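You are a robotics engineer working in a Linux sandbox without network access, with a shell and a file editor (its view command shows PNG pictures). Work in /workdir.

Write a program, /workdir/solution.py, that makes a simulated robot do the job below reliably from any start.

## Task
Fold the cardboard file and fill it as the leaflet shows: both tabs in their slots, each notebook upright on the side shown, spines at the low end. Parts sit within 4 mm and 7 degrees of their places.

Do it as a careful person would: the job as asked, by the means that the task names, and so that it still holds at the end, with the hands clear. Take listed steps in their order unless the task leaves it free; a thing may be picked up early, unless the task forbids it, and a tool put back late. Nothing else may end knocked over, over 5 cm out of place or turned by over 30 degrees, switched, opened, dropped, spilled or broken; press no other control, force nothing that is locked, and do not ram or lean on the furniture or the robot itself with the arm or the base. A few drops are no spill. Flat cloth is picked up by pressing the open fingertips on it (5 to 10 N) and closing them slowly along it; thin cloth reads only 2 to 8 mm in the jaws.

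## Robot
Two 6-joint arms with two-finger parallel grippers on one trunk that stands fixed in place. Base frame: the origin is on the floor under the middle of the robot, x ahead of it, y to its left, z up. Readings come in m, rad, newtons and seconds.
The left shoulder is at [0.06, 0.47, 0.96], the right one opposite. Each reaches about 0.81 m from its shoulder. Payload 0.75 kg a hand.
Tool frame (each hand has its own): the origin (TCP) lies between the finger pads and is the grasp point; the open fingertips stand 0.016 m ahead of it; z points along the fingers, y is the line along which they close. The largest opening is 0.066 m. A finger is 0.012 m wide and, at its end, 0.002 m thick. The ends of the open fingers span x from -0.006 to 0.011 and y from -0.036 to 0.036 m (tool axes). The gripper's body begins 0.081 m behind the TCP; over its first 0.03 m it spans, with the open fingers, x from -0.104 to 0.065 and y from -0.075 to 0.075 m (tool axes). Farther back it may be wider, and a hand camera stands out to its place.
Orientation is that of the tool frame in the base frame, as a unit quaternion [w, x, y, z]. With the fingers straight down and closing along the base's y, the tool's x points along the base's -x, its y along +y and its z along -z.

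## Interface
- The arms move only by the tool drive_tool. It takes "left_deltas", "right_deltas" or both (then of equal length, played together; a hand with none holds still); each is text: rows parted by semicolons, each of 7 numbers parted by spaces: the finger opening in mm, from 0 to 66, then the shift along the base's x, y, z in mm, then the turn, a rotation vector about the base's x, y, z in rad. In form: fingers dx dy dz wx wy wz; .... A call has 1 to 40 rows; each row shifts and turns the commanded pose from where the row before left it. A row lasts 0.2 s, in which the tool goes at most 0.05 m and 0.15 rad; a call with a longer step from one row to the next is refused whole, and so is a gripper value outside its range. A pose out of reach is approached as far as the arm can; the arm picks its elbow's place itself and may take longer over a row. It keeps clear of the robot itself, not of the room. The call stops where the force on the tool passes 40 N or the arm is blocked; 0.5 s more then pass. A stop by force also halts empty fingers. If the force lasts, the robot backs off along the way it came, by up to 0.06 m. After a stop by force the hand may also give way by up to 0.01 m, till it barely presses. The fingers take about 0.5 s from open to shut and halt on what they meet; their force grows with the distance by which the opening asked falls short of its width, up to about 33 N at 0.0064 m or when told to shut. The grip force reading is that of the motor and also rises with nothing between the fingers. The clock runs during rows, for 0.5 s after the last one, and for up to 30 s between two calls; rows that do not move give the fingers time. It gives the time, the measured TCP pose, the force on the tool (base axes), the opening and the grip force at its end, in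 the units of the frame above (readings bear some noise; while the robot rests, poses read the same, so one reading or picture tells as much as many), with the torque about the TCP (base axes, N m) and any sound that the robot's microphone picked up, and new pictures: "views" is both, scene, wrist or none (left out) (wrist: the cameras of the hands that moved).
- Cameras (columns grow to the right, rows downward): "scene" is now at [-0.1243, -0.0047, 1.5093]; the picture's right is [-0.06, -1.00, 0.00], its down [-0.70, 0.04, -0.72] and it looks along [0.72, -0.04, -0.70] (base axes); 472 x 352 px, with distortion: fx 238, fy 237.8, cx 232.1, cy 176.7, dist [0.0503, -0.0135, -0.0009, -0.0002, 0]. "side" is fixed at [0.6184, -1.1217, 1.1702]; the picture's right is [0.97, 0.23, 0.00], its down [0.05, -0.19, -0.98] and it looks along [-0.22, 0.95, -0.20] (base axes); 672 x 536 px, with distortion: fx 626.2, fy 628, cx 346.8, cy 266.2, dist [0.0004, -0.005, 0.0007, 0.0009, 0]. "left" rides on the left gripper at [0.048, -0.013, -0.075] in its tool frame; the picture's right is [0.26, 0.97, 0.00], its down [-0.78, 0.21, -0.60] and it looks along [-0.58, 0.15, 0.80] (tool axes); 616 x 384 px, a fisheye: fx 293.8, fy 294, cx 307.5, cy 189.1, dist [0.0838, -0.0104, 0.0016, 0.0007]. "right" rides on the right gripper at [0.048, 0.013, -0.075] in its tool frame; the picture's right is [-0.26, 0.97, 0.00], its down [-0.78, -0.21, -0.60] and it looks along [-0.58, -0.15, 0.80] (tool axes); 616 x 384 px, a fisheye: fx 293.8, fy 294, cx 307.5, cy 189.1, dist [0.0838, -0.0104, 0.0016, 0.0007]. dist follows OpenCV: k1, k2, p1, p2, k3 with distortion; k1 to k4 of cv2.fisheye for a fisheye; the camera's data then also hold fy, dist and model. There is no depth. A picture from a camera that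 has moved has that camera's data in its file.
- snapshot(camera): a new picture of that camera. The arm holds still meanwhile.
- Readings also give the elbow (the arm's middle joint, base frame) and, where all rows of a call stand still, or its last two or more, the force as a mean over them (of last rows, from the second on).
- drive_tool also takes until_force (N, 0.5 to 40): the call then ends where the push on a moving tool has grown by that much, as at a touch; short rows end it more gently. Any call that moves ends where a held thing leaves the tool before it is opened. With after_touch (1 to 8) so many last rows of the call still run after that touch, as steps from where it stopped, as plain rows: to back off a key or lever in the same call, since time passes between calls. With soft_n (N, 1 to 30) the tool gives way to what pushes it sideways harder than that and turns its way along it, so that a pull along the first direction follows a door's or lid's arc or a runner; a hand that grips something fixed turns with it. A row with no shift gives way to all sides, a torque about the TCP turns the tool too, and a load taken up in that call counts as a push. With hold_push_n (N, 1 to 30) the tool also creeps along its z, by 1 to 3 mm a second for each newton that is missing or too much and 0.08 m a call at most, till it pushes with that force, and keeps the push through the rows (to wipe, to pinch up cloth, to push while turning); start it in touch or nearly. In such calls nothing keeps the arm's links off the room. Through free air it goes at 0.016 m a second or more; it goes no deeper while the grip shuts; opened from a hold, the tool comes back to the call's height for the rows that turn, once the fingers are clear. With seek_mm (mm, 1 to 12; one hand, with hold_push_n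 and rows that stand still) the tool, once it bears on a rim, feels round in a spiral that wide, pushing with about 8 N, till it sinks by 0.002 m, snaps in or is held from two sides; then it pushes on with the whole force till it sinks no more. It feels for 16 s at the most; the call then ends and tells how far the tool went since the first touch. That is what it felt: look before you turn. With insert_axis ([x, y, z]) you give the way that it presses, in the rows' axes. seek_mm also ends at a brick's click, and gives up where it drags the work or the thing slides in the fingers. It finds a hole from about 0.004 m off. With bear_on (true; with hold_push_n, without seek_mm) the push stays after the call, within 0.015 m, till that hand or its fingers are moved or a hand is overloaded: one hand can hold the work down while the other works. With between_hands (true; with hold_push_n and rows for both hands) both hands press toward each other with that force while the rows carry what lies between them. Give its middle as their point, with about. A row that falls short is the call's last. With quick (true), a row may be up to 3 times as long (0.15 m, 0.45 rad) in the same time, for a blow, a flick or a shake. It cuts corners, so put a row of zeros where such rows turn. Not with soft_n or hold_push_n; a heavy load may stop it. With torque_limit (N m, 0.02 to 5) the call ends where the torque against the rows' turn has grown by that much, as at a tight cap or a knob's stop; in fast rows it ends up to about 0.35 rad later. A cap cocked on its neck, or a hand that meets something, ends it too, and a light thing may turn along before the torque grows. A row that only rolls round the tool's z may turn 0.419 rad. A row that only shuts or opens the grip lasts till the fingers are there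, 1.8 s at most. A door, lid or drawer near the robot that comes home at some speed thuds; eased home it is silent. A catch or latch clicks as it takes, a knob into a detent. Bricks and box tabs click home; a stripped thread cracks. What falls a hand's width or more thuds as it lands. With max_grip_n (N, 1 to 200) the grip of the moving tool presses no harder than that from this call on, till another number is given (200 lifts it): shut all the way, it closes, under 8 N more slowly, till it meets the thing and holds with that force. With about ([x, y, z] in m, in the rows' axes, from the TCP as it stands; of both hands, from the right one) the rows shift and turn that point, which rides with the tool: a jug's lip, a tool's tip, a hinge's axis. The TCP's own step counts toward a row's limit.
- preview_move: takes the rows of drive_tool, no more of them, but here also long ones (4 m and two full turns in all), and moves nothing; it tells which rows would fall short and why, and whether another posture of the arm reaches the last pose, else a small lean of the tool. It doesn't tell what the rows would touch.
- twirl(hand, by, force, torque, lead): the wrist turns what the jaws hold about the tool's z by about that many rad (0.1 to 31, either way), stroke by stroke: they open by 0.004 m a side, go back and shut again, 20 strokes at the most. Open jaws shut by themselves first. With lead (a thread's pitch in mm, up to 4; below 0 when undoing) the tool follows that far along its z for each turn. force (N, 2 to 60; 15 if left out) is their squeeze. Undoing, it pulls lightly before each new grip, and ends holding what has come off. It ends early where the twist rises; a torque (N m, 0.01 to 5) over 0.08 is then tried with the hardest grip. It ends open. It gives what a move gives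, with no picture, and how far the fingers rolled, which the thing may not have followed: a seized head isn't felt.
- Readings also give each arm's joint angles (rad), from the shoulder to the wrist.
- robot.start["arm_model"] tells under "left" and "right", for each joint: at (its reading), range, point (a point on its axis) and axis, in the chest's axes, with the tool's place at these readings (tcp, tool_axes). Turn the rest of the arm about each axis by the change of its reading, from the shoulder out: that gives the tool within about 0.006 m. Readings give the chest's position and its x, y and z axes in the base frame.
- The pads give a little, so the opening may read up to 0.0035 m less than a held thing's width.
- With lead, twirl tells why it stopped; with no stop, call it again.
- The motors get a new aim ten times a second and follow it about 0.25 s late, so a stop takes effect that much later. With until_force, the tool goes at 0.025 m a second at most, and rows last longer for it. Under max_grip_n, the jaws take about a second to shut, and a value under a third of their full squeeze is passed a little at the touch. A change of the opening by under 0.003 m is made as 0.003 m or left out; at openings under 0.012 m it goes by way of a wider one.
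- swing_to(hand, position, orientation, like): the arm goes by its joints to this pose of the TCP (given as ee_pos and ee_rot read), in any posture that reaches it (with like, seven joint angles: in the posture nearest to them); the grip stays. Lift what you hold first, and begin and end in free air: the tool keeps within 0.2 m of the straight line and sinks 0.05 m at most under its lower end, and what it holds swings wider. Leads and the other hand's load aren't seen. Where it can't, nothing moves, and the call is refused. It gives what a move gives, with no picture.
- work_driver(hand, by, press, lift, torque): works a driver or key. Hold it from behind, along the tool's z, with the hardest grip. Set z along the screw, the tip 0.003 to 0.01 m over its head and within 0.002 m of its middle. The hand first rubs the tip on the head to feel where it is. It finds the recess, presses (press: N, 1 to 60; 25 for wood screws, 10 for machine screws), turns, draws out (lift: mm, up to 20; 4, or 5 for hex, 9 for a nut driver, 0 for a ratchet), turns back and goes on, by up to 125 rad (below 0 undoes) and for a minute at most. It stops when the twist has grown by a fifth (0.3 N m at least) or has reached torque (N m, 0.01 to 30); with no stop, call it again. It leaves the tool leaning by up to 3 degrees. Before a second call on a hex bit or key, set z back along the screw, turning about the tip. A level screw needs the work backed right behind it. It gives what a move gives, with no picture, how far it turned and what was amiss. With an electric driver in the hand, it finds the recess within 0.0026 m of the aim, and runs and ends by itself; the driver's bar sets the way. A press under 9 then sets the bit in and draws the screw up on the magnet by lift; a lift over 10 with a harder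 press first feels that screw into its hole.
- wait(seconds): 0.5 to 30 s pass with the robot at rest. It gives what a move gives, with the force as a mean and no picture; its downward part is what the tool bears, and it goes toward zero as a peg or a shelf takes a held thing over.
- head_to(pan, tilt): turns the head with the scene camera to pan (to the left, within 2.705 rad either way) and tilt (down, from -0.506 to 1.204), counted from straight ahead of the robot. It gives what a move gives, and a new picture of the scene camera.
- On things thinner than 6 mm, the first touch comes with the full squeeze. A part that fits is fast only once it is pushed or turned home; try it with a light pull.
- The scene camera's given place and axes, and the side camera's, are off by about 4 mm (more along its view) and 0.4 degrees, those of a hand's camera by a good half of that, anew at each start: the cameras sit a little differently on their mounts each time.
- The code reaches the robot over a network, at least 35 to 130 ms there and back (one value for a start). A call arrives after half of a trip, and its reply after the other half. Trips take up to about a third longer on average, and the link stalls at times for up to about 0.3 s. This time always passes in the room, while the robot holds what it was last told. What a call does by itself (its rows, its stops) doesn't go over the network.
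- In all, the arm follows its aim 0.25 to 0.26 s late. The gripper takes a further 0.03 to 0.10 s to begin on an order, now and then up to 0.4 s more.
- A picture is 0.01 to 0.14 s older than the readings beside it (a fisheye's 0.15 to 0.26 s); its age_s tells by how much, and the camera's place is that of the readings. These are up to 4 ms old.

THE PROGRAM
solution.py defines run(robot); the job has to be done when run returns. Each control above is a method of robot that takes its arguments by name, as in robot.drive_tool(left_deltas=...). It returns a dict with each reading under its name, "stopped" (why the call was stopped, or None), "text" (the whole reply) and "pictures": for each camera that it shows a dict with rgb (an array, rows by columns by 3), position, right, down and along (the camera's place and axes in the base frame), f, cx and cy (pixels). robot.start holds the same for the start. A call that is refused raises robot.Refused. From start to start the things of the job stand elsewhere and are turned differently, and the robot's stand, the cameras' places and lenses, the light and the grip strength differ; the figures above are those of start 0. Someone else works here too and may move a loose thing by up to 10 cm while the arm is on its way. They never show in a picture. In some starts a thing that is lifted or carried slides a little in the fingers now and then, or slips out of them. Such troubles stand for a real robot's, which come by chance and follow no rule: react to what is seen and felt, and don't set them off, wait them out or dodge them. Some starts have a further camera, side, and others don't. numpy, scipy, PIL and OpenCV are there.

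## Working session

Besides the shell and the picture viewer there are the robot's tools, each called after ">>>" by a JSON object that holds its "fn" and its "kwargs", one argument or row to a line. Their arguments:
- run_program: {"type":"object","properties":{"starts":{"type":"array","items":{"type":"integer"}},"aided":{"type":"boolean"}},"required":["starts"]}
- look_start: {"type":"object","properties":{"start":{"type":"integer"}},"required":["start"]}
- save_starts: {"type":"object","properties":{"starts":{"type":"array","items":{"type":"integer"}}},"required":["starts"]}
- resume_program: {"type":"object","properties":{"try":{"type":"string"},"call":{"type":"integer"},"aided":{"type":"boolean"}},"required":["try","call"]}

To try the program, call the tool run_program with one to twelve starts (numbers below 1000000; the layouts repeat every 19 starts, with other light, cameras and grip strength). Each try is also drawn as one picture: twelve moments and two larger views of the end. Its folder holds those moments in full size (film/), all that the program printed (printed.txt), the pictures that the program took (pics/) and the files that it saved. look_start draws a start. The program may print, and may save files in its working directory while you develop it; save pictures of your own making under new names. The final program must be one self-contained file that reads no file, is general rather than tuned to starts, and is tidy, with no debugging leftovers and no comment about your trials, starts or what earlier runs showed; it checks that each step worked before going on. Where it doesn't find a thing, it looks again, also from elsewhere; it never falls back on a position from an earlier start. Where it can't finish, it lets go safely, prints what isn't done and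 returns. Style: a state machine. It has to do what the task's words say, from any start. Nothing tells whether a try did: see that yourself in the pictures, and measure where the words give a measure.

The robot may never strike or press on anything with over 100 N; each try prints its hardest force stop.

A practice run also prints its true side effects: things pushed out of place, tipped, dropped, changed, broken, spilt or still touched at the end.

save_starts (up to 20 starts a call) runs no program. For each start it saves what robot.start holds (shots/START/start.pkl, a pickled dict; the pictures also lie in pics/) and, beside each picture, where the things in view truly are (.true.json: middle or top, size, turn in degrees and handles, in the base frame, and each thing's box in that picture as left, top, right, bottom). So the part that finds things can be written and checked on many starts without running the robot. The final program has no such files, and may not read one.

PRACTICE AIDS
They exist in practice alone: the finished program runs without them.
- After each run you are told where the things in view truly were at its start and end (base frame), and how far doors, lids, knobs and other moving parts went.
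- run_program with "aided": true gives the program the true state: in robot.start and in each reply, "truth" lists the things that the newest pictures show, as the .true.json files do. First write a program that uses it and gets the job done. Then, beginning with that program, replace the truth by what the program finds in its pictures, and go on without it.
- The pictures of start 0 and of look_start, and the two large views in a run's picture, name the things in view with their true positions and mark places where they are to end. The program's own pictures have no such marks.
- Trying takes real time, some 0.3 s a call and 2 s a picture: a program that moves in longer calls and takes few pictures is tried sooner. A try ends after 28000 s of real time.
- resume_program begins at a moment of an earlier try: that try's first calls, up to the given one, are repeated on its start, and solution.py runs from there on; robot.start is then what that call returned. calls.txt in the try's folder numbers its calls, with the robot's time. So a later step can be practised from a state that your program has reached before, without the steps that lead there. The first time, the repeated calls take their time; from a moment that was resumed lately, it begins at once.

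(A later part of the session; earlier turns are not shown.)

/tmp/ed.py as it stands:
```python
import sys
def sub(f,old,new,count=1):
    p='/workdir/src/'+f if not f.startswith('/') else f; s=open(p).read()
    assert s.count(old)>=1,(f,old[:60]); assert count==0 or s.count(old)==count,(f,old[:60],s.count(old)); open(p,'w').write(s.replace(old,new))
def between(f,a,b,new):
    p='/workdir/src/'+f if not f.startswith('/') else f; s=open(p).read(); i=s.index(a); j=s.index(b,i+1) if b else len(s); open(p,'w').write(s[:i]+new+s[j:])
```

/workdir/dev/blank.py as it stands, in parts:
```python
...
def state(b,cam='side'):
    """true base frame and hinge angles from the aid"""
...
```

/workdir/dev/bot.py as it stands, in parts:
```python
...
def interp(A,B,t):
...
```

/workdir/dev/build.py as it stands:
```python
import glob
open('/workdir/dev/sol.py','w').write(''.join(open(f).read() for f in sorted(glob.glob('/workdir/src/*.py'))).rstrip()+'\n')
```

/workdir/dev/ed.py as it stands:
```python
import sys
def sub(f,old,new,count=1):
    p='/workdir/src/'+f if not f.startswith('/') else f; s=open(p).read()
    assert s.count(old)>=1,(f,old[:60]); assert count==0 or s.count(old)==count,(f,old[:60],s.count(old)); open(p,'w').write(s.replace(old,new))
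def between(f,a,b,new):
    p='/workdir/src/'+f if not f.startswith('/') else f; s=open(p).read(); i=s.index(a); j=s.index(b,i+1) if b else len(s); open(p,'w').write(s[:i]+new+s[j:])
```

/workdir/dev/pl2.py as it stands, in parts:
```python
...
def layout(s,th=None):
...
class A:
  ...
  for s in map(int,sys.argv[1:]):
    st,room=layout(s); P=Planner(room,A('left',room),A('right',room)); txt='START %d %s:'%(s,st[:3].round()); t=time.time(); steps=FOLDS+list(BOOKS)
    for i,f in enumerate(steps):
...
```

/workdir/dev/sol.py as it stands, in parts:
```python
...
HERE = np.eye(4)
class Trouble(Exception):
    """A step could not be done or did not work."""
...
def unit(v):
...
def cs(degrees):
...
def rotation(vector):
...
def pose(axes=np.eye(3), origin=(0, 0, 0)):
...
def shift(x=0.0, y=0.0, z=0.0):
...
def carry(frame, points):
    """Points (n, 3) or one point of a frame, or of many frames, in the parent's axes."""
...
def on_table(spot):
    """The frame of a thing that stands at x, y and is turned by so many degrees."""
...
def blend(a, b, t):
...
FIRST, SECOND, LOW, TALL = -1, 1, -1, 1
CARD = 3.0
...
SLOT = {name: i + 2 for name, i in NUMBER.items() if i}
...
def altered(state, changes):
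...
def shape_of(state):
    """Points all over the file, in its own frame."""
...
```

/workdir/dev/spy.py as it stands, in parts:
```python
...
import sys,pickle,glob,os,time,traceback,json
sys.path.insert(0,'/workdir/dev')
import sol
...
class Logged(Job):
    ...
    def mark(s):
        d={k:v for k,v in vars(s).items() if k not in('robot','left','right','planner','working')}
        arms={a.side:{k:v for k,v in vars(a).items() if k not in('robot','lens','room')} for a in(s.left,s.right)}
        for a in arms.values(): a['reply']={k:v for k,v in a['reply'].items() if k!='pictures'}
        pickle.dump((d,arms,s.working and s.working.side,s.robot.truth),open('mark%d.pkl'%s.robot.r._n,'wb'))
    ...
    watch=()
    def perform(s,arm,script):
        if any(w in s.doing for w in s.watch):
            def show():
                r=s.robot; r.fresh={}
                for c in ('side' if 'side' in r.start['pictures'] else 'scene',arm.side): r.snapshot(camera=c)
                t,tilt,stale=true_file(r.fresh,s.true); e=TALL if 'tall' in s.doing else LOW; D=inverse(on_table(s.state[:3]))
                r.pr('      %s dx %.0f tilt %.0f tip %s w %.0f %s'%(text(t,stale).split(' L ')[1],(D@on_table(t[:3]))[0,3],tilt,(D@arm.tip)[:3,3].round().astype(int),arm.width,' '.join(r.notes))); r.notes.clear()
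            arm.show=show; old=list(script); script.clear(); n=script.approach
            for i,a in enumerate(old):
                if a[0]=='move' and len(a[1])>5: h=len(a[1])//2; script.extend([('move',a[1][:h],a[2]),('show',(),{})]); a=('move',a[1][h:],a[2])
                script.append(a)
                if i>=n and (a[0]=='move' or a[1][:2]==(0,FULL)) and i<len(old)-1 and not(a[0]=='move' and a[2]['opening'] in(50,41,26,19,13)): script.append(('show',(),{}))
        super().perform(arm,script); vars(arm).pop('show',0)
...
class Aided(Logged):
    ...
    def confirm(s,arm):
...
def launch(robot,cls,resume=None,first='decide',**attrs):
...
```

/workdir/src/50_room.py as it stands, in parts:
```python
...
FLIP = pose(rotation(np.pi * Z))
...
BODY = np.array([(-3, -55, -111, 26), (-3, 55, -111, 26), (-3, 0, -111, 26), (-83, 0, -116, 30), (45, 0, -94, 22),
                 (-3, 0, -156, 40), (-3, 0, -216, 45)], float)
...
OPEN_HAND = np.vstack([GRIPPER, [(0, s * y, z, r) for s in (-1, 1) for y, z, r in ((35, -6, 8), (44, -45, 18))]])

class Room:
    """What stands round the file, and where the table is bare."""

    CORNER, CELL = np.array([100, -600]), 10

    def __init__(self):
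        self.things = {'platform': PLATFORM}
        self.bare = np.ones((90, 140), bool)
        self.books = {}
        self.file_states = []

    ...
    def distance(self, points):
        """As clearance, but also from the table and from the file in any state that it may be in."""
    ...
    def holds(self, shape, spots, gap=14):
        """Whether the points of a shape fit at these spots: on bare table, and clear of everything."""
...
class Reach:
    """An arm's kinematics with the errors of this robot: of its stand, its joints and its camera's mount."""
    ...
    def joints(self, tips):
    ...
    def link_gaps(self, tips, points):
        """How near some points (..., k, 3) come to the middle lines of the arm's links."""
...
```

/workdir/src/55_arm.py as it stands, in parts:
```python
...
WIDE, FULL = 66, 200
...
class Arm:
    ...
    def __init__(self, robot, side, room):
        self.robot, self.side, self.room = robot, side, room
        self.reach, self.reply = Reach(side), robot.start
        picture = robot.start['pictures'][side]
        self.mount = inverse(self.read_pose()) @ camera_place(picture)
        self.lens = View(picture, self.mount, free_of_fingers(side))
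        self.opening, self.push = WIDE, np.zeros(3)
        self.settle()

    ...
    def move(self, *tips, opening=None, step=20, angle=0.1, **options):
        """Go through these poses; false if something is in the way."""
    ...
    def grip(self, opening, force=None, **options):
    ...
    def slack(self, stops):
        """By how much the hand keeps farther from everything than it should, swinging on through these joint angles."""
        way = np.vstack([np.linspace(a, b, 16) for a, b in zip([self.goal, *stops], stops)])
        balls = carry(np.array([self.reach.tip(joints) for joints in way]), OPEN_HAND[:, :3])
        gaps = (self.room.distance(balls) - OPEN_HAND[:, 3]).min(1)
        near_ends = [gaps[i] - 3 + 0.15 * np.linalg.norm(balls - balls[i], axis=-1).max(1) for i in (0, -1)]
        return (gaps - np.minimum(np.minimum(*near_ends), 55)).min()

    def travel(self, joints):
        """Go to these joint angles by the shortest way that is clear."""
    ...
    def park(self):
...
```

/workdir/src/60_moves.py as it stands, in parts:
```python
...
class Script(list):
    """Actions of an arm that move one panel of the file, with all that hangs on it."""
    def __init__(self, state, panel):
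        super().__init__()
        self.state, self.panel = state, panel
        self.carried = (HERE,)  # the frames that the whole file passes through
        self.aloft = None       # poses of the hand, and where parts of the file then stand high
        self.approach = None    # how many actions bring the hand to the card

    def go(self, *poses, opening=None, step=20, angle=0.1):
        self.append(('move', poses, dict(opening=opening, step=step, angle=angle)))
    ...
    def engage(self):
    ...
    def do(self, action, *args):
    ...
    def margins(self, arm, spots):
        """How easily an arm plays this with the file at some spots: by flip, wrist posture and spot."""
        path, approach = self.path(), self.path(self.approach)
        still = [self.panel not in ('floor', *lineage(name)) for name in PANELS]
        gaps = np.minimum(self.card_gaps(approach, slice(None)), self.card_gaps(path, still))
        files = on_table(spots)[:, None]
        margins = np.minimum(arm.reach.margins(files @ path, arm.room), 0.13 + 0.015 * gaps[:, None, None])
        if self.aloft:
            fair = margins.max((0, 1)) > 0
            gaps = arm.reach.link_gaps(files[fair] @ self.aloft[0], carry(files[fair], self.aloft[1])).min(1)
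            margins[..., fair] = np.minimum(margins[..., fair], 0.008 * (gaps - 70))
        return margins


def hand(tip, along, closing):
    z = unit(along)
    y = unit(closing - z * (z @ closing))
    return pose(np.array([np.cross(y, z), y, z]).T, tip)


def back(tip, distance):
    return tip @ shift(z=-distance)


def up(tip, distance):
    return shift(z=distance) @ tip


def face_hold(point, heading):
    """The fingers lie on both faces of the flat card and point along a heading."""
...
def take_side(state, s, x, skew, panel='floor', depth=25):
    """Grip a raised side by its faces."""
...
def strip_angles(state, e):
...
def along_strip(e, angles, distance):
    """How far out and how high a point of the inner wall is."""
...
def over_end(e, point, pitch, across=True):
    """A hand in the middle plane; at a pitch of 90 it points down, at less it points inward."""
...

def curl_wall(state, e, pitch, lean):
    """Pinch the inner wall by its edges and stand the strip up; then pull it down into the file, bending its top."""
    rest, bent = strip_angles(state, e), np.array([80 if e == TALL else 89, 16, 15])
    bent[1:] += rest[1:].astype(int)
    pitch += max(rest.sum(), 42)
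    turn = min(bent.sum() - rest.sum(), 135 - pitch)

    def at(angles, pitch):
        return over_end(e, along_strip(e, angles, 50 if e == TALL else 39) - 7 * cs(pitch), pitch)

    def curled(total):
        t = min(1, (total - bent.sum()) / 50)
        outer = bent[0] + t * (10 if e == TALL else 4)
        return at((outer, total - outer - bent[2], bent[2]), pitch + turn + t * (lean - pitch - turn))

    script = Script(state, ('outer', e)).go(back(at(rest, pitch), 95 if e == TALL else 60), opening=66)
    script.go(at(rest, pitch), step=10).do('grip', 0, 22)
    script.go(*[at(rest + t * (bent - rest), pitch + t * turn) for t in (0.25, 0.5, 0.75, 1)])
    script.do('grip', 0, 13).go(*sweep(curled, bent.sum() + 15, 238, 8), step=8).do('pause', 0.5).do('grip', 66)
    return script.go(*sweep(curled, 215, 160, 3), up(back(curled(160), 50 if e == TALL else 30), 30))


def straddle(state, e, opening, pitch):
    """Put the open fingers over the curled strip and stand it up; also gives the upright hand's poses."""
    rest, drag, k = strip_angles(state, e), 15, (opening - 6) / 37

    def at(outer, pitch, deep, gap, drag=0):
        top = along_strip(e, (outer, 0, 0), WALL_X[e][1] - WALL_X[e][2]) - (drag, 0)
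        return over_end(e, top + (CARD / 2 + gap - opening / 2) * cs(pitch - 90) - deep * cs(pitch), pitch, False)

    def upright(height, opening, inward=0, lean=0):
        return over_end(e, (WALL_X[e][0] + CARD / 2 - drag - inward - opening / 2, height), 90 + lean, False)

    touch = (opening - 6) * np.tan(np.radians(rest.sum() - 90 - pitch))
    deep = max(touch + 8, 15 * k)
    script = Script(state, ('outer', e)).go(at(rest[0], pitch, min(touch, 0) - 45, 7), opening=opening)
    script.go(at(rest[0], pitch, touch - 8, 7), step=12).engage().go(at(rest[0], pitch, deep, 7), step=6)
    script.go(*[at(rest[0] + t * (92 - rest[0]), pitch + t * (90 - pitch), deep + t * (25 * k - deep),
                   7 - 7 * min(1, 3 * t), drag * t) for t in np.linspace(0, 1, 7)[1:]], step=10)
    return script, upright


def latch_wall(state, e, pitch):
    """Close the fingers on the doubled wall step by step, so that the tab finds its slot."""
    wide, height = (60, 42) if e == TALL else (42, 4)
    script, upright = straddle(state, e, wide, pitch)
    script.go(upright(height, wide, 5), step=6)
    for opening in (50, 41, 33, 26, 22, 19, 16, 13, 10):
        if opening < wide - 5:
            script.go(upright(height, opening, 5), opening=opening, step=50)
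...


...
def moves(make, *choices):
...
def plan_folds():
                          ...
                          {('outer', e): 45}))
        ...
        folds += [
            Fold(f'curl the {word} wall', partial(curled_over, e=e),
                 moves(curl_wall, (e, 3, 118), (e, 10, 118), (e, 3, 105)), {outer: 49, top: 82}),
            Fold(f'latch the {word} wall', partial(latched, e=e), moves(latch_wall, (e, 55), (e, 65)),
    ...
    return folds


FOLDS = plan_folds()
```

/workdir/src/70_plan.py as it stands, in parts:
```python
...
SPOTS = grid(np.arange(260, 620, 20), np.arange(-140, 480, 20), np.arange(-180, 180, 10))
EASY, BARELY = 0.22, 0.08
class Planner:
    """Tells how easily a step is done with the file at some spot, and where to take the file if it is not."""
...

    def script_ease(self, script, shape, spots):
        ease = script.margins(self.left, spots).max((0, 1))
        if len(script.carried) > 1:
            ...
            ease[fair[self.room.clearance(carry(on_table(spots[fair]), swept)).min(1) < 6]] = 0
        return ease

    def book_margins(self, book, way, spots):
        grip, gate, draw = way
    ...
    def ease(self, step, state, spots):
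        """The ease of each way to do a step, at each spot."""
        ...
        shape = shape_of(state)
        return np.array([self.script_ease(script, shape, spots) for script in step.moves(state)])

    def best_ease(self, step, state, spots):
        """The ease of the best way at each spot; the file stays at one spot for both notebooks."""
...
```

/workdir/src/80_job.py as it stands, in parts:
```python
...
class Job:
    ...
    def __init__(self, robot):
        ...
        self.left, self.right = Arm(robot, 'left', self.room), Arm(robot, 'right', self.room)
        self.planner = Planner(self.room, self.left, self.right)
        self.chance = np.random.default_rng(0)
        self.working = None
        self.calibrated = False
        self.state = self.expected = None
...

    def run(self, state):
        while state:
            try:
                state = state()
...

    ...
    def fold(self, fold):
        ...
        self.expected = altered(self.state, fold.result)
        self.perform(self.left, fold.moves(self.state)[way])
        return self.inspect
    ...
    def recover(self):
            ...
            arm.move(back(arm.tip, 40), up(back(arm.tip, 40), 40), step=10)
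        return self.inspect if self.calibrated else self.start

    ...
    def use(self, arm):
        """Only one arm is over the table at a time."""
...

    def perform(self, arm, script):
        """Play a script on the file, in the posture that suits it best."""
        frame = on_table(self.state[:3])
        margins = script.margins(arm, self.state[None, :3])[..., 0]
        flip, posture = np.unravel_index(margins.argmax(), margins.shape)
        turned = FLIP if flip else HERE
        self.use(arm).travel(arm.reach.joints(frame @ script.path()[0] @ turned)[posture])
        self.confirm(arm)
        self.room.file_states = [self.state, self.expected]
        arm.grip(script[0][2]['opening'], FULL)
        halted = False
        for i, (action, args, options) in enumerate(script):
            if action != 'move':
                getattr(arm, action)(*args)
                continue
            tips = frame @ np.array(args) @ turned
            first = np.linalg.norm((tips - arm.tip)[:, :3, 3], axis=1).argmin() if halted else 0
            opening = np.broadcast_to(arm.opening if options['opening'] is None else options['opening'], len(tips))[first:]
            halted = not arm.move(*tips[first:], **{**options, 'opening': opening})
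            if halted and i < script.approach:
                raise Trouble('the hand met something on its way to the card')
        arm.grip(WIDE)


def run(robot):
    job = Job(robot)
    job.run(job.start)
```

```bash
cd /workdir; cp -r src dev/src_072; cat > dev/e1.py <<'EOF'
import sys; sys.path.insert(0,'/workdir/dev')
from ed import *
between('60_moves.py','def curl_wall(','def straddle(','''def holds_for(state, e):
    """How the other hand may keep the file from sliding while one end is worked on."""
    places = ((10, 30), (10, 0), (25, 55), (0, -25)) if e == TALL else ((55, 15), (45, 40), (65, -10), (66, -35))
    return [take_side(state, s, x, skew * e)[0] for s in (FIRST, SECOND) for x, skew in places]


def curl_wall(state, e, pitch, across):
    """Push the strip up with shut fingers, over and down into the file, so that it bends at its top."""
    outer, bent = state[SLOT['outer', e]], strip_angles(state, e)[1:].sum()
    spot, beyond, stands = (80, 70, (76, 75, 72, 65, 55)) if e == TALL else (36, 50, (100, 97, 90, 80, 68))
    first = min(max(outer + bent - 10, 25), pitch)

    def at(outer, bend, gap=0):
        point = along_strip(e, (outer, 0.93 * bend, 0.07 * bend), spot) + (5.5 + gap) * cs(outer + bend - 90)
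        return over_end(e, point, np.interp(outer + bend, (first + 10, 190), (first, pitch)), across)

    start = at(outer, bent, 10)
    shapes = [(stand, bend) for stand, bend in zip(stands, (20, 55, 100, 130, 161)) if bend > bent + 15]
    script = Script(state, ('outer', e)).go(back(start, beyond), opening=0).go(start, step=12).engage()
    for a, b in zip([(outer, bent), *shapes], shapes):
        script.go(*[at(*shape) for shape in np.linspace(a, b, 3)[1:]], step=9)
    script.holds = holds_for(state, e)
    return script.do('pause', 0.5).go(up(at(*shapes[-1], 10), 2 * spot + 15), step=12)


''')
sub('60_moves.py',"""        self.approach = None    # how many actions bring the hand to the card
""","""        self.approach = None    # how many actions bring the hand to the card
        self.holds = []         # grips for the other hand, of which one must hold the file meanwhile
""")
sub('60_moves.py',"""        return margins


def hand(""","""        return margins

    def hold_margins(self, arm, spots):
        \"\"\"How easily the other arm takes each hold, clear of this one: by hold and spot.\"\"\"
        files, path, out = on_table(spots)[:, None], self.path(), []
        mine = body_balls(path)
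        for hold in self.holds:
            tip = hold.path()[-1:]
            margin, others = hold.margins(arm.partner, spots).max((0, 1)), body_balls(tip)
            fair = files[margin > 0]
            links = np.minimum(arm.reach.link_gaps(fair @ path[::2], carry(fair, others[:, :3])).min(1),
                               arm.partner.reach.link_gaps(fair @ tip, carry(fair, mine[::3, :3]))[:, 0])
            margin[margin > 0] = np.minimum(margin[margin > 0], 0.008 * (links - 90))
            out.append(np.minimum(margin, 0.01 * ball_gaps(mine, others).min()))
        return np.array(out)


def hand(""")
sub('50_room.py',"""

class Room:""","""

def body_balls(tips):
    \"\"\"The balls of the gripper's body at some poses, either way round.\"\"\"
    centres = carry(np.array([tips, tips @ FLIP]), BODY[:, :3])
    return np.concatenate([centres, centres[..., :1] * 0 + BODY[:, 3:]], -1).reshape(-1, 4)


def ball_gaps(these, those):
    return np.linalg.norm(these[..., None, :3] - those[:, :3], axis=-1) - these[..., 3:] - those[:, 3]


class Room:""")
sub('55_arm.py',"self.reach, self.reply = Reach(side), robot.start","self.reach, self.reply, self.partner = Reach(side), robot.start, None")
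sub('55_arm.py',"""        gaps = (self.room.distance(balls) - OPEN_HAND[:, 3]).min(1)
""","""        other_hand = ball_gaps(np.insert(balls, 3, 0, -1), body_balls(self.partner.tip)).min(-1)
        gaps = (np.minimum(self.room.distance(balls), other_hand) - OPEN_HAND[:, 3]).min(1)
""")
sub('70_plan.py',"""        return ease

    def book_margins""","""        if script.holds:
            fair = ease > 0
            ease[fair] = np.minimum(ease[fair], script.hold_margins(self.left, spots[fair]).max(0))
        return ease

    def book_margins""")
sub('80_job.py',"""        self.planner = Planner(""","""        self.left.partner, self.right.partner = self.right, self.left
        self.planner = Planner(""")
between('80_job.py','    def perform(','\n\ndef run(','''    def perform(self, arm, script):
        """Play a script on the file, while the other hand holds it if need be."""
        turned = self.approach(self.use(arm), script)
        self.confirm(arm)
        self.room.file_states = [self.state, self.expected]
        if script.holds:
            hold = script.holds[script.hold_margins(arm, self.state[None, :3]).argmax()]
            self.holder = arm.partner
            self.play(self.holder, hold, self.approach(self.holder, hold))
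            if not CARD - 3.5 < self.holder.width < CARD + 3:
                raise Trouble('the other hand missed the side')
        self.play(arm, script, turned)
        self.release_hold()
        arm.grip(WIDE)

    def approach(self, arm, script):
        """Go to where a script begins, in the posture that suits it best; gives the way round of the hand."""
        margins = script.margins(arm, self.state[None, :3])[..., 0]
        flip, posture = np.unravel_index(margins.argmax(), margins.shape)
        turned = FLIP if flip else HERE
        arm.travel(arm.reach.joints(on_table(self.state[:3]) @ script.path()[0] @ turned)[posture])
        return turned

    def play(self, arm, script, turned):
        arm.grip(script[0][2]['opening'], FULL)
        halted = False
        for i, (action, args, options) in enumerate(script):
            if action != 'move':
                getattr(arm, action)(*args)
                continue
            tips = on_table(self.state[:3]) @ np.array(args) @ turned
            first = np.linalg.norm((tips - arm.tip)[:, :3, 3], axis=1).argmin() if halted else 0
            opening = np.broadcast_to(arm.opening if options['opening'] is None else options['opening'], len(tips))[first:]
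            halted = not arm.move(*tips[first:], **{**options, 'opening': opening})
            if halted and i < script.approach:
                raise Trouble('the hand met something on its way to the card')

    def release_hold(self):
        arm, self.holder = self.holder, None
        if arm:
            arm.grip(36)
            arm.move(back(arm.tip, 75))
            arm.grip(WIDE)
            arm.park()
''')
sub('80_job.py',"self.working = None\n","self.working = self.holder = None\n")
sub('80_job.py',"""        return self.inspect if self.calibrated""","""        self.release_hold()
        return self.inspect if self.calibrated""")
sub('60_moves.py',"moves(curl_wall, (e, 3, 118), (e, 10, 118), (e, 3, 105))","moves(curl_wall, *[(e, pitch, across) for pitch in (95, 78, 112) for across in (True, False)])")
sub('60_moves.py',"rest, drag, k = strip_angles(state, e), 15, (opening - 6) / 37","rest, drag, k = strip_angles(state, e), 15 if e == LOW else -3, (opening - 6) / 37")
sub('60_moves.py',"""    script.go(upright(height, wide, 5), step=6)
""","""    script.holds = holds_for(state, e) if e == TALL else []
    script.go(upright(height, wide, 5), step=6)
""")
sub('/workdir/dev/pl2.py',"P=Planner(room,A('left',room),A('right',room));","P=Planner(room,A('left',room),A('right',room)); P.left.partner,P.right.partner=P.right,P.left;")
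sub('/workdir/dev/spy.py',"('robot','left','right','planner','working')","('robot','left','right','planner','working','holder')")
sub('/workdir/dev/spy.py',"('robot','lens','room')","('robot','lens','room','partner')")
EOF
python3 dev/e1.py && python3 dev/build.py && cat > dev/pl3.py <<'EOF'
from pl2 import *
for s in map(int,sys.argv[1:]):
    st,room=layout(s); P=Planner(room,A('left',room),A('right',room)); P.left.partner,P.right.partner=P.right,P.left
    for f in FOLDS[:12]: st=altered(st,f.result)
    st=altered(st,{('side',-1):45,('side',1):45,('outer',1):36})
    for f in FOLDS[12:16]:
        t=time.time(); sp=SPOTS[room.holds(shape_of(st),SPOTS)]; e=P.best_ease(f,st,sp); g=sp[e>EASY]
        print(s,f.name,len(sp),len(g),'best %.2f'%e.max(),'%.0fs'%(time.time()-t), dict(zip(*[x.tolist() for x in np.unique(g[:,2]//30*30,return_counts=True)])), g[:,:2].mean(0).round() if len(g) else '')
        st=altered(st,f.result)
EOF
python3 dev/pl3.py 3 9
```

```text
3 curl the low wall 1792 81 best 0.40 8s {-90: 49, -60: 32} [432. 188.]
3 latch the low wall 1967 957 best 0.40 6s {-150: 24, -120: 155, -90: 253, -60: 106, -30: 12, 30: 7, 60: 199, 90: 144, 120: 57} [363. 308.]
3 curl the tall wall 2114 92 best 0.39 9s {90: 73, 120: 19} [442. 131.]
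3 latch the tall wall 3129 79 best 0.40 11s {0: 1, 30: 1, 60: 8, 90: 51, 120: 18} [417. 160.]
9 curl the low wall 3664 145 best 0.40 9s {-150: 2, -120: 26, -90: 77, -60: 38, -30: 2} [415. 133.]
9 latch the low wall 4163 1394 best 0.40 7s {-150: 77, -120: 283, -90: 413, -60: 157, -30: 99, 0: 85, 30: 45, 60: 112, 90: 86, 120: 37} [389. 183.]
9 curl the tall wall 4504 190 best 0.39 13s {60: 2, 90: 123, 120: 65} [459. 109.]
9 latch the tall wall 5984 904 best 0.40 12s {-180: 13, 0: 16, 30: 104, 60: 85, 90: 200, 120: 323, 150: 163} [414.  96.]
```

```bash
cd /workdir; cat > dev/e1.py <<'EOF'
import sys; sys.path.insert(0,'/workdir/dev')
from ed import *
between('60_moves.py','def curl_wall(','def straddle(','''def curl_wall(state, e, pitch, skew):
    """Push the strip up with shut fingers, over and down into the file, so that it bends at its top."""
    outer, bent = state[SLOT['outer', e]], strip_angles(state, e)[1:].sum()
    spot, beyond, stands = (80, 70, (76, 75, 72, 65, 55)) if e == TALL else (36, 50, (100, 97, 90, 80, 68))
    first = np.clip(outer + bent - 10, 25, pitch)
    under = over_end(e, (0, 0), first)
    under = pose(rotation(np.radians(skew) * unit(np.cross(under[:3, 2], Y)) * e)) @ under
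    over = pose(rotation(np.radians(0.35 * skew) * X * e)) @ over_end(e, (0, 0), pitch)

    def at(outer, bend, gap=0):
        x, z = along_strip(e, (outer, 0.93 * bend, 0.07 * bend), spot) + (5.5 + gap) * cs(outer + bend - 90)
        return shift(e * x, 0, z) @ blend(under, over, np.interp(outer + bend, (first + 10, 190), (0, 1)))

    start = at(outer, bent, 10)
    shapes = [(stand, bend) for stand, bend in zip(stands, (20, 55, 100, 130, 161)) if bend > bent + 15]
    script = Script(state, ('outer', e)).go(back(start, beyond), opening=0).go(start, step=12).engage()
    for a, b in zip([(outer, bent), *shapes], shapes):
        script.go(*[at(*shape) for shape in np.linspace(a, b, 3)[1:]], step=9)
    script.holds = holds_for(state, e)
    return script.do('pause', 0.5).go(up(at(*shapes[-1], 10), 2 * spot + 15), step=12)


''')
sub('60_moves.py',"*[(e, pitch, across) for pitch in (95, 78, 112) for across in (True, False)]","*[(e, pitch, skew) for skew in (0, 35, -35, 65, -65) for pitch in (98, 78)]")
EOF
python3 dev/e1.py && python3 dev/build.py && python3 - <<'EOF'
import sys; sys.path.insert(0,'dev')
from sol import *
np.set_printoptions(precision=2,suppress=True)
st=np.zeros(15)
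for f in FOLDS[:12]: st=altered(st,f.result)
for e in (LOW,TALL):
    s=curl_wall(st,e,98,65); p=s.path()
    for t in p[::3]: print(e,t[:3,3].round(),t[:3,2])
EOF
python3 dev/pl3.py 3 9
```

```text
-1 [-197.   45.   74.] [ 0.35 -0.91 -0.24]
-1 [-153.    0.   80.] [ 0.34 -0.87 -0.37]
-1 [-71.   0.  99.] [ 0.2  -0.68 -0.7 ]
-1 [-52.   0.  72.] [-0.03 -0.47 -0.88]
-1 [-67.   0.  43.] [-0.14 -0.38 -0.91]
-1 [-83.   0.  59.] [-0.14 -0.38 -0.91]
1 [279. -63. 154.] [-0.35  0.91 -0.24]
1 [223.   0. 162.] [-0.34  0.88 -0.33]
1 [123.   0. 206.] [-0.28  0.77 -0.57]
1 [ 59.   0. 165.] [-0.07  0.55 -0.83]
1 [63.  0. 95.] [ 0.14  0.38 -0.91]
1 [91.  0. 92.] [ 0.14  0.38 -0.91]
1 [ 88.   0. 202.] [ 0.14  0.38 -0.91]
3 curl the low wall 1792 202 best 0.40 10s {-90: 49, -60: 148, -30: 5} [403. 195.]
3 latch the low wall 1967 957 best 0.40 7s {-150: 24, -120: 155, -90: 253, -60: 106, -30: 12, 30: 7, 60: 199, 90: 144, 120: 57} [363. 308.]
3 curl the tall wall 2114 160 best 0.40 7s {60: 8, 90: 75, 120: 77} [435. 143.]
3 latch the tall wall 3129 79 best 0.40 8s {0: 1, 30: 1, 60: 8, 90: 51, 120: 18} [417. 160.]
9 curl the low wall 3664 512 best 0.40 11s {-150: 51, -120: 60, -90: 86, -60: 219, -30: 96} [410. 137.]
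9 latch the low wall 4163 1394 best 0.40 6s {-150: 77, -120: 283, -90: 413, -60: 157, -30: 99, 0: 85, 30: 45, 60: 112, 90: 86, 120: 37} [389. 183.]
9 curl the tall wall 4504 572 best 0.40 12s {30: 18, 60: 33, 90: 162, 120: 318, 150: 41} [438. 101.]
9 latch the tall wall 5984 904 best 0.40 10s {-180: 13, 0: 16, 30: 104, 60: 85, 90: 200, 120: 323, 150: 163} [414.  96.]
```

```bash
cd /workdir; cat > dev/e1.py <<'EOF'
import sys; sys.path.insert(0,'/workdir/dev')
from ed import *
sub('70_plan.py',"""    def script_ease(self, script, shape, spots):
        ease = script.margins(self.left, spots)""","""    def ways(self, fold, state):
        \"\"\"The left arm works; where the file has to be held, the arms may also change parts.\"\"\"
        scripts = fold.moves(state)
        return [(self.left, script) for script in scripts] + [(self.right, script) for script in scripts if script.holds]

    def script_ease(self, arm, script, shape, spots):
        ease = script.margins(arm, spots)""")
sub('70_plan.py',"script.hold_margins(self.left, spots[fair])","script.hold_margins(arm, spots[fair])")
sub('70_plan.py',"[self.script_ease(script, shape, spots) for script in step.moves(state)]","[self.script_ease(*way, shape, spots) for way in self.ways(step, state)]")
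sub('80_job.py',"self.perform(self.left, fold.moves(self.state)[way])","self.perform(*self.planner.ways(fold, self.state)[way])")
sub('60_moves.py',"for pitch in (98, 78)]","for pitch in (98, 72)]")
EOF
python3 dev/e1.py && python3 dev/build.py && (python3 dev/pl3.py 3 5 12 & python3 dev/pl3.py 9 17 16 > dev/p2.txt; wait; cat dev/p2.txt) | grep -v "latch the low"
```

```text
3 curl the low wall 1792 205 best 0.40 16s {-90: 49, -60: 150, -30: 6} [405. 192.]
3 curl the tall wall 2114 160 best 0.40 12s {60: 8, 90: 75, 120: 77} [435. 143.]
3 latch the tall wall 3129 87 best 0.40 9s {-150: 7, -120: 1, 0: 1, 30: 1, 60: 8, 90: 51, 120: 18} [411. 154.]
5 curl the low wall 8325 1117 best 0.40 38s {-150: 218, -120: 202, -90: 233, -60: 318, -30: 9, 30: 30, 60: 46, 90: 28, 120: 32, 150: 1} [423. 106.]
5 curl the tall wall 9292 1136 best 0.40 34s {-180: 2, -120: 7, -90: 2, -60: 37, -30: 7, 0: 4, 30: 186, 60: 274, 90: 304, 120: 278, 150: 35} [420.  53.]
5 latch the tall wall 11039 1419 best 0.40 22s {-180: 140, -150: 164, -120: 71, -90: 72, -60: 67, 0: 5, 30: 76, 60: 177, 90: 238, 120: 232, 150: 177} [409.  55.]
12 curl the low wall 4996 541 best 0.40 20s {-150: 21, -120: 26, -90: 172, -60: 237, -30: 24, 30: 2, 60: 12, 90: 31, 120: 16} [451. 132.]
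12 curl the tall wall 5869 407 best 0.40 24s {-150: 2, -120: 8, -90: 7, -60: 4, 30: 18, 60: 90, 90: 151, 120: 119, 150: 8} [461.  97.]
12 latch the tall wall 7349 237 best 0.40 14s {-180: 16, -150: 13, -120: 4, 0: 5, 30: 12, 60: 63, 90: 72, 120: 25, 150: 27} [433. 114.]
9 curl the low wall 3664 980 best 0.40 21s {-150: 51, -120: 73, -90: 95, -60: 219, -30: 96, 0: 15, 30: 127, 60: 128, 90: 92, 120: 84} [404.  99.]
9 curl the tall wall 4504 1019 best 0.40 21s {-180: 3, -150: 77, -120: 117, -90: 130, -60: 96, 30: 26, 60: 46, 90: 162, 120: 321, 150: 41} [412.  82.]
9 latch the tall wall 5984 1182 best 0.40 14s {-180: 47, -150: 90, -120: 64, -90: 67, -60: 23, 0: 16, 30: 104, 60: 85, 90: 200, 120: 323, 150: 163} [404.  80.]
17 curl the low wall 3447 157 best 0.40 15s {-90: 30, -60: 114, -30: 13} [434. 218.]
17 curl the tall wall 3906 200 best 0.40 14s {-120: 1, 60: 28, 90: 91, 120: 78, 150: 2} [454. 150.]
17 latch the tall wall 4911 103 best 0.40 8s {60: 23, 90: 67, 120: 13} [445. 152.]
16 curl the low wall 2437 686 best 0.40 13s {-150: 32, -120: 45, -90: 57, -60: 151, -30: 63, 0: 3, 30: 84, 60: 111, 90: 77, 120: 63} [391.  85.]
16 curl the tall wall 3133 817 best 0.40 18s {-150: 76, -120: 116, -90: 115, -60: 99, 30: 6, 60: 18, 90: 103, 120: 252, 150: 32} [400.  78.]
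16 latch the tall wall 4369 1107 best 0.40 11s {-180: 50, -150: 97, -120: 70, -90: 63, -60: 23, 0: 15, 30: 96, 60: 82, 90: 159, 120: 284, 150: 168} [395.  75.]
```

```bash
cd /workdir; cat > solution.py <<'EOF'
import sys; sys.path.insert(0,'/workdir/dev')
from spy import *
def run(robot): launch(robot,Aided,resume=('072_start3',392),watch=('curl','latch tall','stand'),MOST_TRIES=2,MOST_TROUBLES=2)
EOF
sed -i "s/steps=FOLDS+list(BOOKS)/steps=FOLDS+list(BOOKS); st0=st/" dev/pl2.py; nohup python3 dev/pl2.py 17 10 6 2 4 7 > dev/p1.txt 2>&1 &
```

```text
(no output)
```

>>> {"fn": "resume_program", "kwargs": {
  "try": "runs/072_start3",
  "call": 392,
  "aided": true
}}

```text
start 3: the program ran to its end; ended at 760 s after 17 calls; force stops 1, the hardest at 46 N; side effects: mf near tall ear is still touched; picture: runs/073_start3/film.png
truly, at the start (base frame, m): cardboard file middle [0.37, 0.34, 0.741], turned -88.0 degrees; orange notebook middle [0.361, -0.11, 0.842], turned 34.0 degrees; green notebook middle [0.401, -0.169, 0.855], turned 34.0 degrees; notebook rack middle [0.381, -0.14, 0.775], turned -56.0 degrees; cardboard file tall inner wall middle [0.378, 0.055, 0.741], turned to -0.0 degrees (shut 90.0, open 0.0); cardboard file tall wall top middle [0.376, 0.118, 0.741], turned to -0.0 degrees (shut 90.0, open 0.0); cardboard file second side middle [0.452, 0.331, 0.741], turned to -0.0 degrees (shut 90.0, open 0.0); file leaflet middle [0.64, 0.282, 0.873], turned -72.0 degrees; cardboard file second side low ear middle [0.425, 0.449, 0.741], turned to 0.0 degrees (shut 90.0, open 0.0); cardboard file second side tall ear middle [0.463, 0.235, 0.741], turned to 0.0 degrees (shut 90.0, open 0.0); cardboard file first side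 middle [0.289, 0.326, 0.741], turned to -0.0 degrees (shut 90.0, open 0.0); cardboard file low outer wall middle [0.366, 0.466, 0.741], turned to 0.0 degrees (shut 90.0, open 0.0); cardboard file tall outer wall middle [0.375, 0.182, 0.741], turned to 0.0 degrees (shut 90.0, open 0.0); cardboard file first side low ear middle [0.308, 0.445, 0.741], turned to 0.0 degrees (shut 90.0, open 0.0); cardboard file low wall top middle [0.365, 0.498, 0.741], turned to -0.0 degrees (shut 90.0, open 0.0); cardboard file first side tall ear middle [0.283, 0.23, 0.741], turned to 0.0 degrees (shut 90.0, open 0.0)
truly, at the end (base frame, m): cardboard file middle [0.239, 0.253, 0.745], turned -65.0 degrees; orange notebook middle [0.362, -0.111, 0.842], turned 33.0 degrees; green notebook middle [0.401, -0.171, 0.855], turned 33.0 degrees; blue plug middle [0.432, -0.529, 0.746], turned 0.0 degrees; green plug middle [0.53, -0.527, 0.746], turned 0.0 degrees; file leaflet middle [0.64, 0.282, 0.873], turned -72.0 degrees; green plug middle [0.582, -0.535, 0.746], turned 0.0 degrees; cardboard file second side low ear middle [0.244, 0.365, 0.769], turned to 64.1 degrees (shut 90.0, open 0.0); cardboard file second side middle [0.315, 0.275, 0.766], turned to 14.6 degrees (shut 90.0, open 0.0); cardboard file second side tall ear middle [0.356, 0.196, 0.78], turned to 59.1 degrees (shut 90.0, open 0.0)
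truly, parts that move: cardboard file tall inner wall turns from 90 (shut) to 0 (open) degrees: -0 at the start, -0 to 0.1 on the way, -0 at the end; cardboard file tall wall top turns from 90 (shut) to 0 (open) degrees: -0 at the start, -0 to 0.1 on the way, -0 at the end; cardboard file second side turns from 90 (shut) to 0 (open) degrees: -0 at the start, -0 to 41.4 on the way, 14.6 at the end; cardboard file second side low ear turns from 90 (shut) to 0 (open) degrees: 0 at the start, 0 to 139.7 on the way, 64.1 at the end; cardboard file second side tall ear turns from 90 (shut) to 0 (open) degrees: 0 at the start, 0 to 110.7 on the way, 59.1 at the end; cardboard file first side turns from 90 (shut) to 0 (open) degrees: -0 at the start, -0 to 54.1 on the way, 11.3 at the end; cardboard file low outer wall turns from 90 (shut) to 0 (open) degrees: 0 at the start, 0 to 1.7 on the way, 0.2 at the end; cardboard file tall outer wall turns from 90 (shut) to 0 (open) degrees: 0 at the start, -1.9 to 0.2 on the way, -0 at the end
Trouble: moved
Trouble: no room to fold the first side
```

```bash
cd /workdir; cut -c1-150 runs/072_start3/out.txt | head -18; cat runs/073_start3/out.txt | cut -c1-200; cat dev/p1.txt
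```

```text
  50 begin                        @370,340,-88 F 0/0/0 S 0/0/0 L 0/0/0 T 0/0?/0?  REFUSED swing_to it found no way there; nothing moved
  67 lift first low ear:0(0.40)   @370,334,-87 F 0/27/0 S 0/0/0 L 0/0/0 T 0/0/0  
  88 crease first low ear:0(0.43) @370,332,-88 F 0/73/0 S 0/0/0 L 0/0/0 T 0/0?/0?  
 105 slide l [ 380  300 -100]     @382,300,-100 F 0/73/0 S 1/0/0 L 0/0/0? T 0/0/0  
 123 lift first side:0(0.36)      @381,301,-100 F 22/73/0 S 1/0/0 L 0/0/0 T 0/0/0  
 143 crease first tall ear:1(0.43) @389,295,-102 F 21/73/58 S 0/0/0 L 1/0/0 T 0/0/0  
 163 slide l [340 340 -80]        @340,341,-80 F 21/73/58 S 1/0/0 L 0/0/0 T 0/0/0  
 180 lift second low ear:0(0.52)  @350,331,-84 F 21/73/58 S 0/63/0 L 0/0/0 T 0/0/0  
 199 lift second side:0(0.20)     @349,331,-84 F 21/73/58 S 22/63/0 L 0/0/0 T 0/0/0  
 222 crease second tall ear:2(0.32) @343,327,-83 F 21/73/58 S 21/62/58 L 1/0/0 T 0/0/0  
 240 slide l [380 220 -50]        @384,220,-49 F 21/73/58 S 21/62/58 L 1/0/0 T 0/0/0?  
 260 fold first side:1(0.47)      @386,220,-49 F 49/73/58 S 22/62/58 L 0/0/0 T 0/0/0  
 278 slide l [ 320  380 -100]     @321,379,-100 F 49/73/58 S 22/62/58 L 0/0/0 T 0/0/0  
 298 fold second side:7(0.24)     @322,378,-100 F 48/73/58 S 49/62/58 L 0/0/0 T 0/0/0  
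 317 slide l [440 220 -60]        @443,220,-59 F 48/73/58 S 49/62/58 L 0/0/0 T 0/0/0  
 336 slide l [440 220 -60]        @439,220,-60 F 48/73/58 S 49/62/58 L 1/0/-1 T 0/0/0?  
 353 raise tall wall:16(0.34)     @442,222,-60 F 46/73/58 S 44/62/58 L 1/0/-1 T 34/1/1  
 372 slide l [420 300 -70]        @420,300,-70 F 46/73/58 S 44/62/58 L 0/0/0 T 34/1/1  
  10 slide l [400 240 -70]        @239,253,-65 F 11/62/51 S 15/64/59 L 0/0/0 T 0/0/0 TILT 6  MOVED RECOVER
  16 (look)                       @239,253,-65 F 11/62/51 S 15/64/59 L 0/0/0 T 0/0/0 TILT 6  RECOVER SHORT left hand out of reach, approached as far as the arm can: row 9 (row 9: joint 5 at its end (1
END (look)  sim 760 real 79
START 17 [476. 315. -85.]: 0:0 1:0 2:4 3:0 4:0 5:0 6:4 >l[400 420 -60] 7:6 8:3 9:2 >l[440 260 -60] 10:16 11:16 12:0 13:0 >l[420 180 100] 14:0 15:0 16:2 17:0 >l[400 100  40] 18:10 19:14 80s
START 10 [ 516.  280. -122.]: 0:0 1:1 2:2 3:0 4:0 >l[ 440  360 -100] 5:0 6:0 7:1 8:6 >l[420 280 -60] 9:4 10:8 11:16 12:0 13:0 >l[440 180 130] 14:2 15:1 16:0 17:0 >l[340   0 100] 18:2 19:6 142s
START 6 [ 438.  364. -109.]: 0:0 1:0 2:0 3:0 >l[ 380  380 -110] 4:0 5:0 6:0 7:0 >l[400 220 -50] 8:0 9:4 10:16 11:15 12:2 >l[400 200  40] 13:0 >l[420 180 100] 14:0 15:0 16:9 17:0 >l[300  40  60] 18:2 19:8 97s
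START 2 [ 435.  309. -102.]: 0:0 1:0 2:0 3:0 >l[ 360  360 -110] 4:0 5:0 6:0 7:0 >l[380 220 -50] 8:1 9:4 >l[420 240 -60] 10:8 11:16 12:0 13:0 >l[440 180 130] 14:2 15:1 16:0 17:0 >l[300 -20 120] 18:1 19:3 119s
START 4 [ 415.  301. -108.]: 0:0 1:0 2:0 3:0 >l[ 360  360 -110] 4:0 5:0 6:0 7:0 >l[ 440  440 -120] 8:2 >l[ 320  400 -100] 9:4 10:17 >l[460 160 -90] 11:2(0.22!) 12:0 13:0 >l[400 220 130] 14:6 15:0 16:0 17:0 >l[260  40  90] 18:2 19:6 118s
START 7 [380. 310. -78.]: 0:0 1:0 >l[ 380  340 -100] 2:0 3:1 4:0 5:2 >l[340 400 -90] 6:0 7:0 >l[380 180 -50] 8:4 >l[300 400 -90] 9:4 10:17 >l[420 240 -60] 11:16 12:0 13:0 >l[380 200 130] 14:6 15:1 16:0 17:0 >l[260  40  90] 18:2 19:6 104s
```

View /workdir/runs/073_start3/film.png

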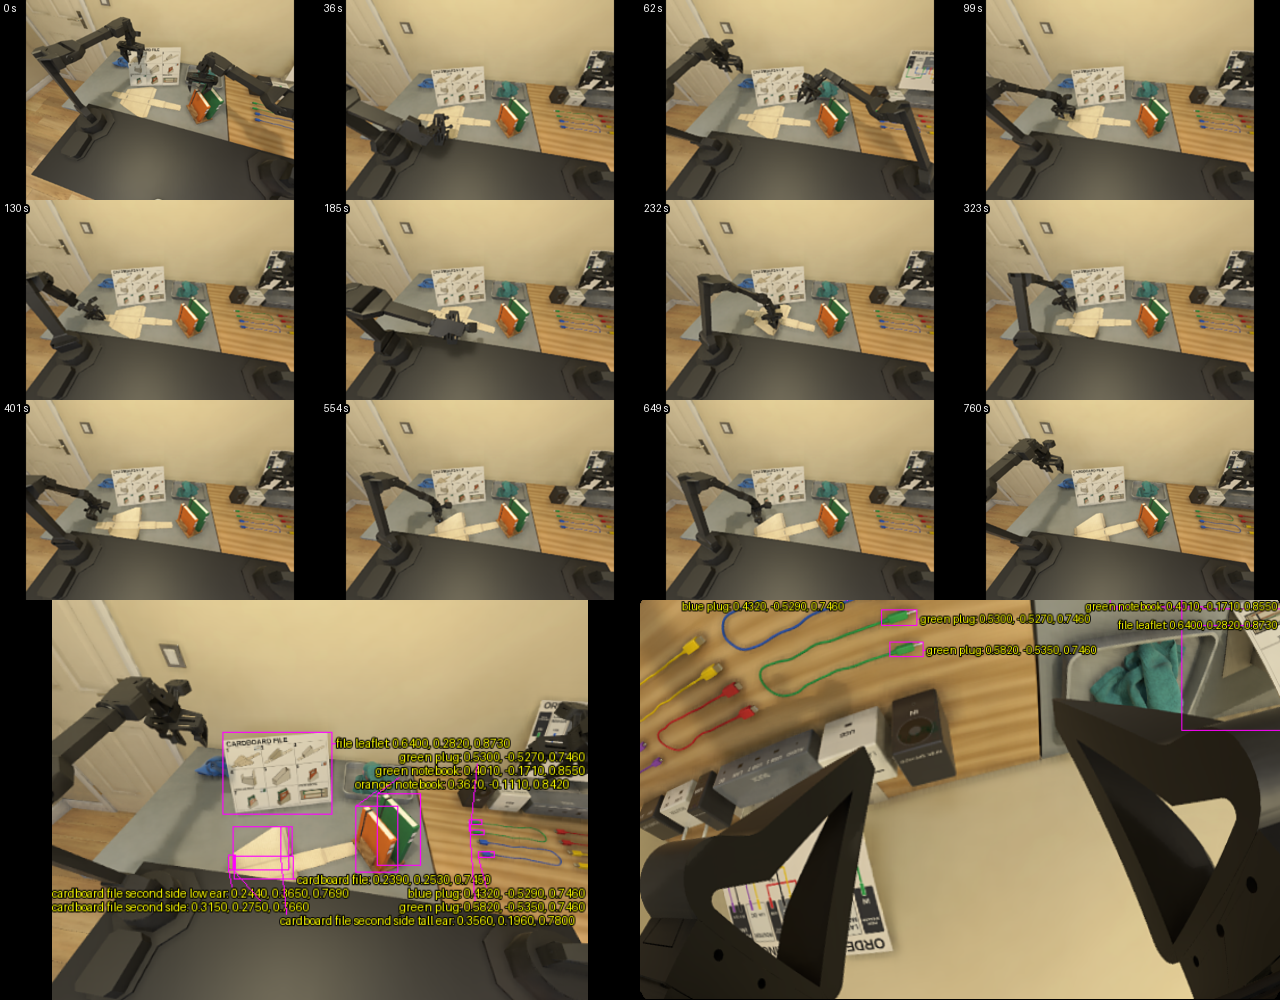

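```bash
cd /workdir; cat > solution.py <<'EOF'
import sys; sys.path.insert(0,'/workdir/dev')
from spy import *
def run(robot): launch(robot,Aided,watch=('curl','latch tall'),MOST_TRIES=3,MOST_TROUBLES=3)
EOF
```

```text
(no output)
```

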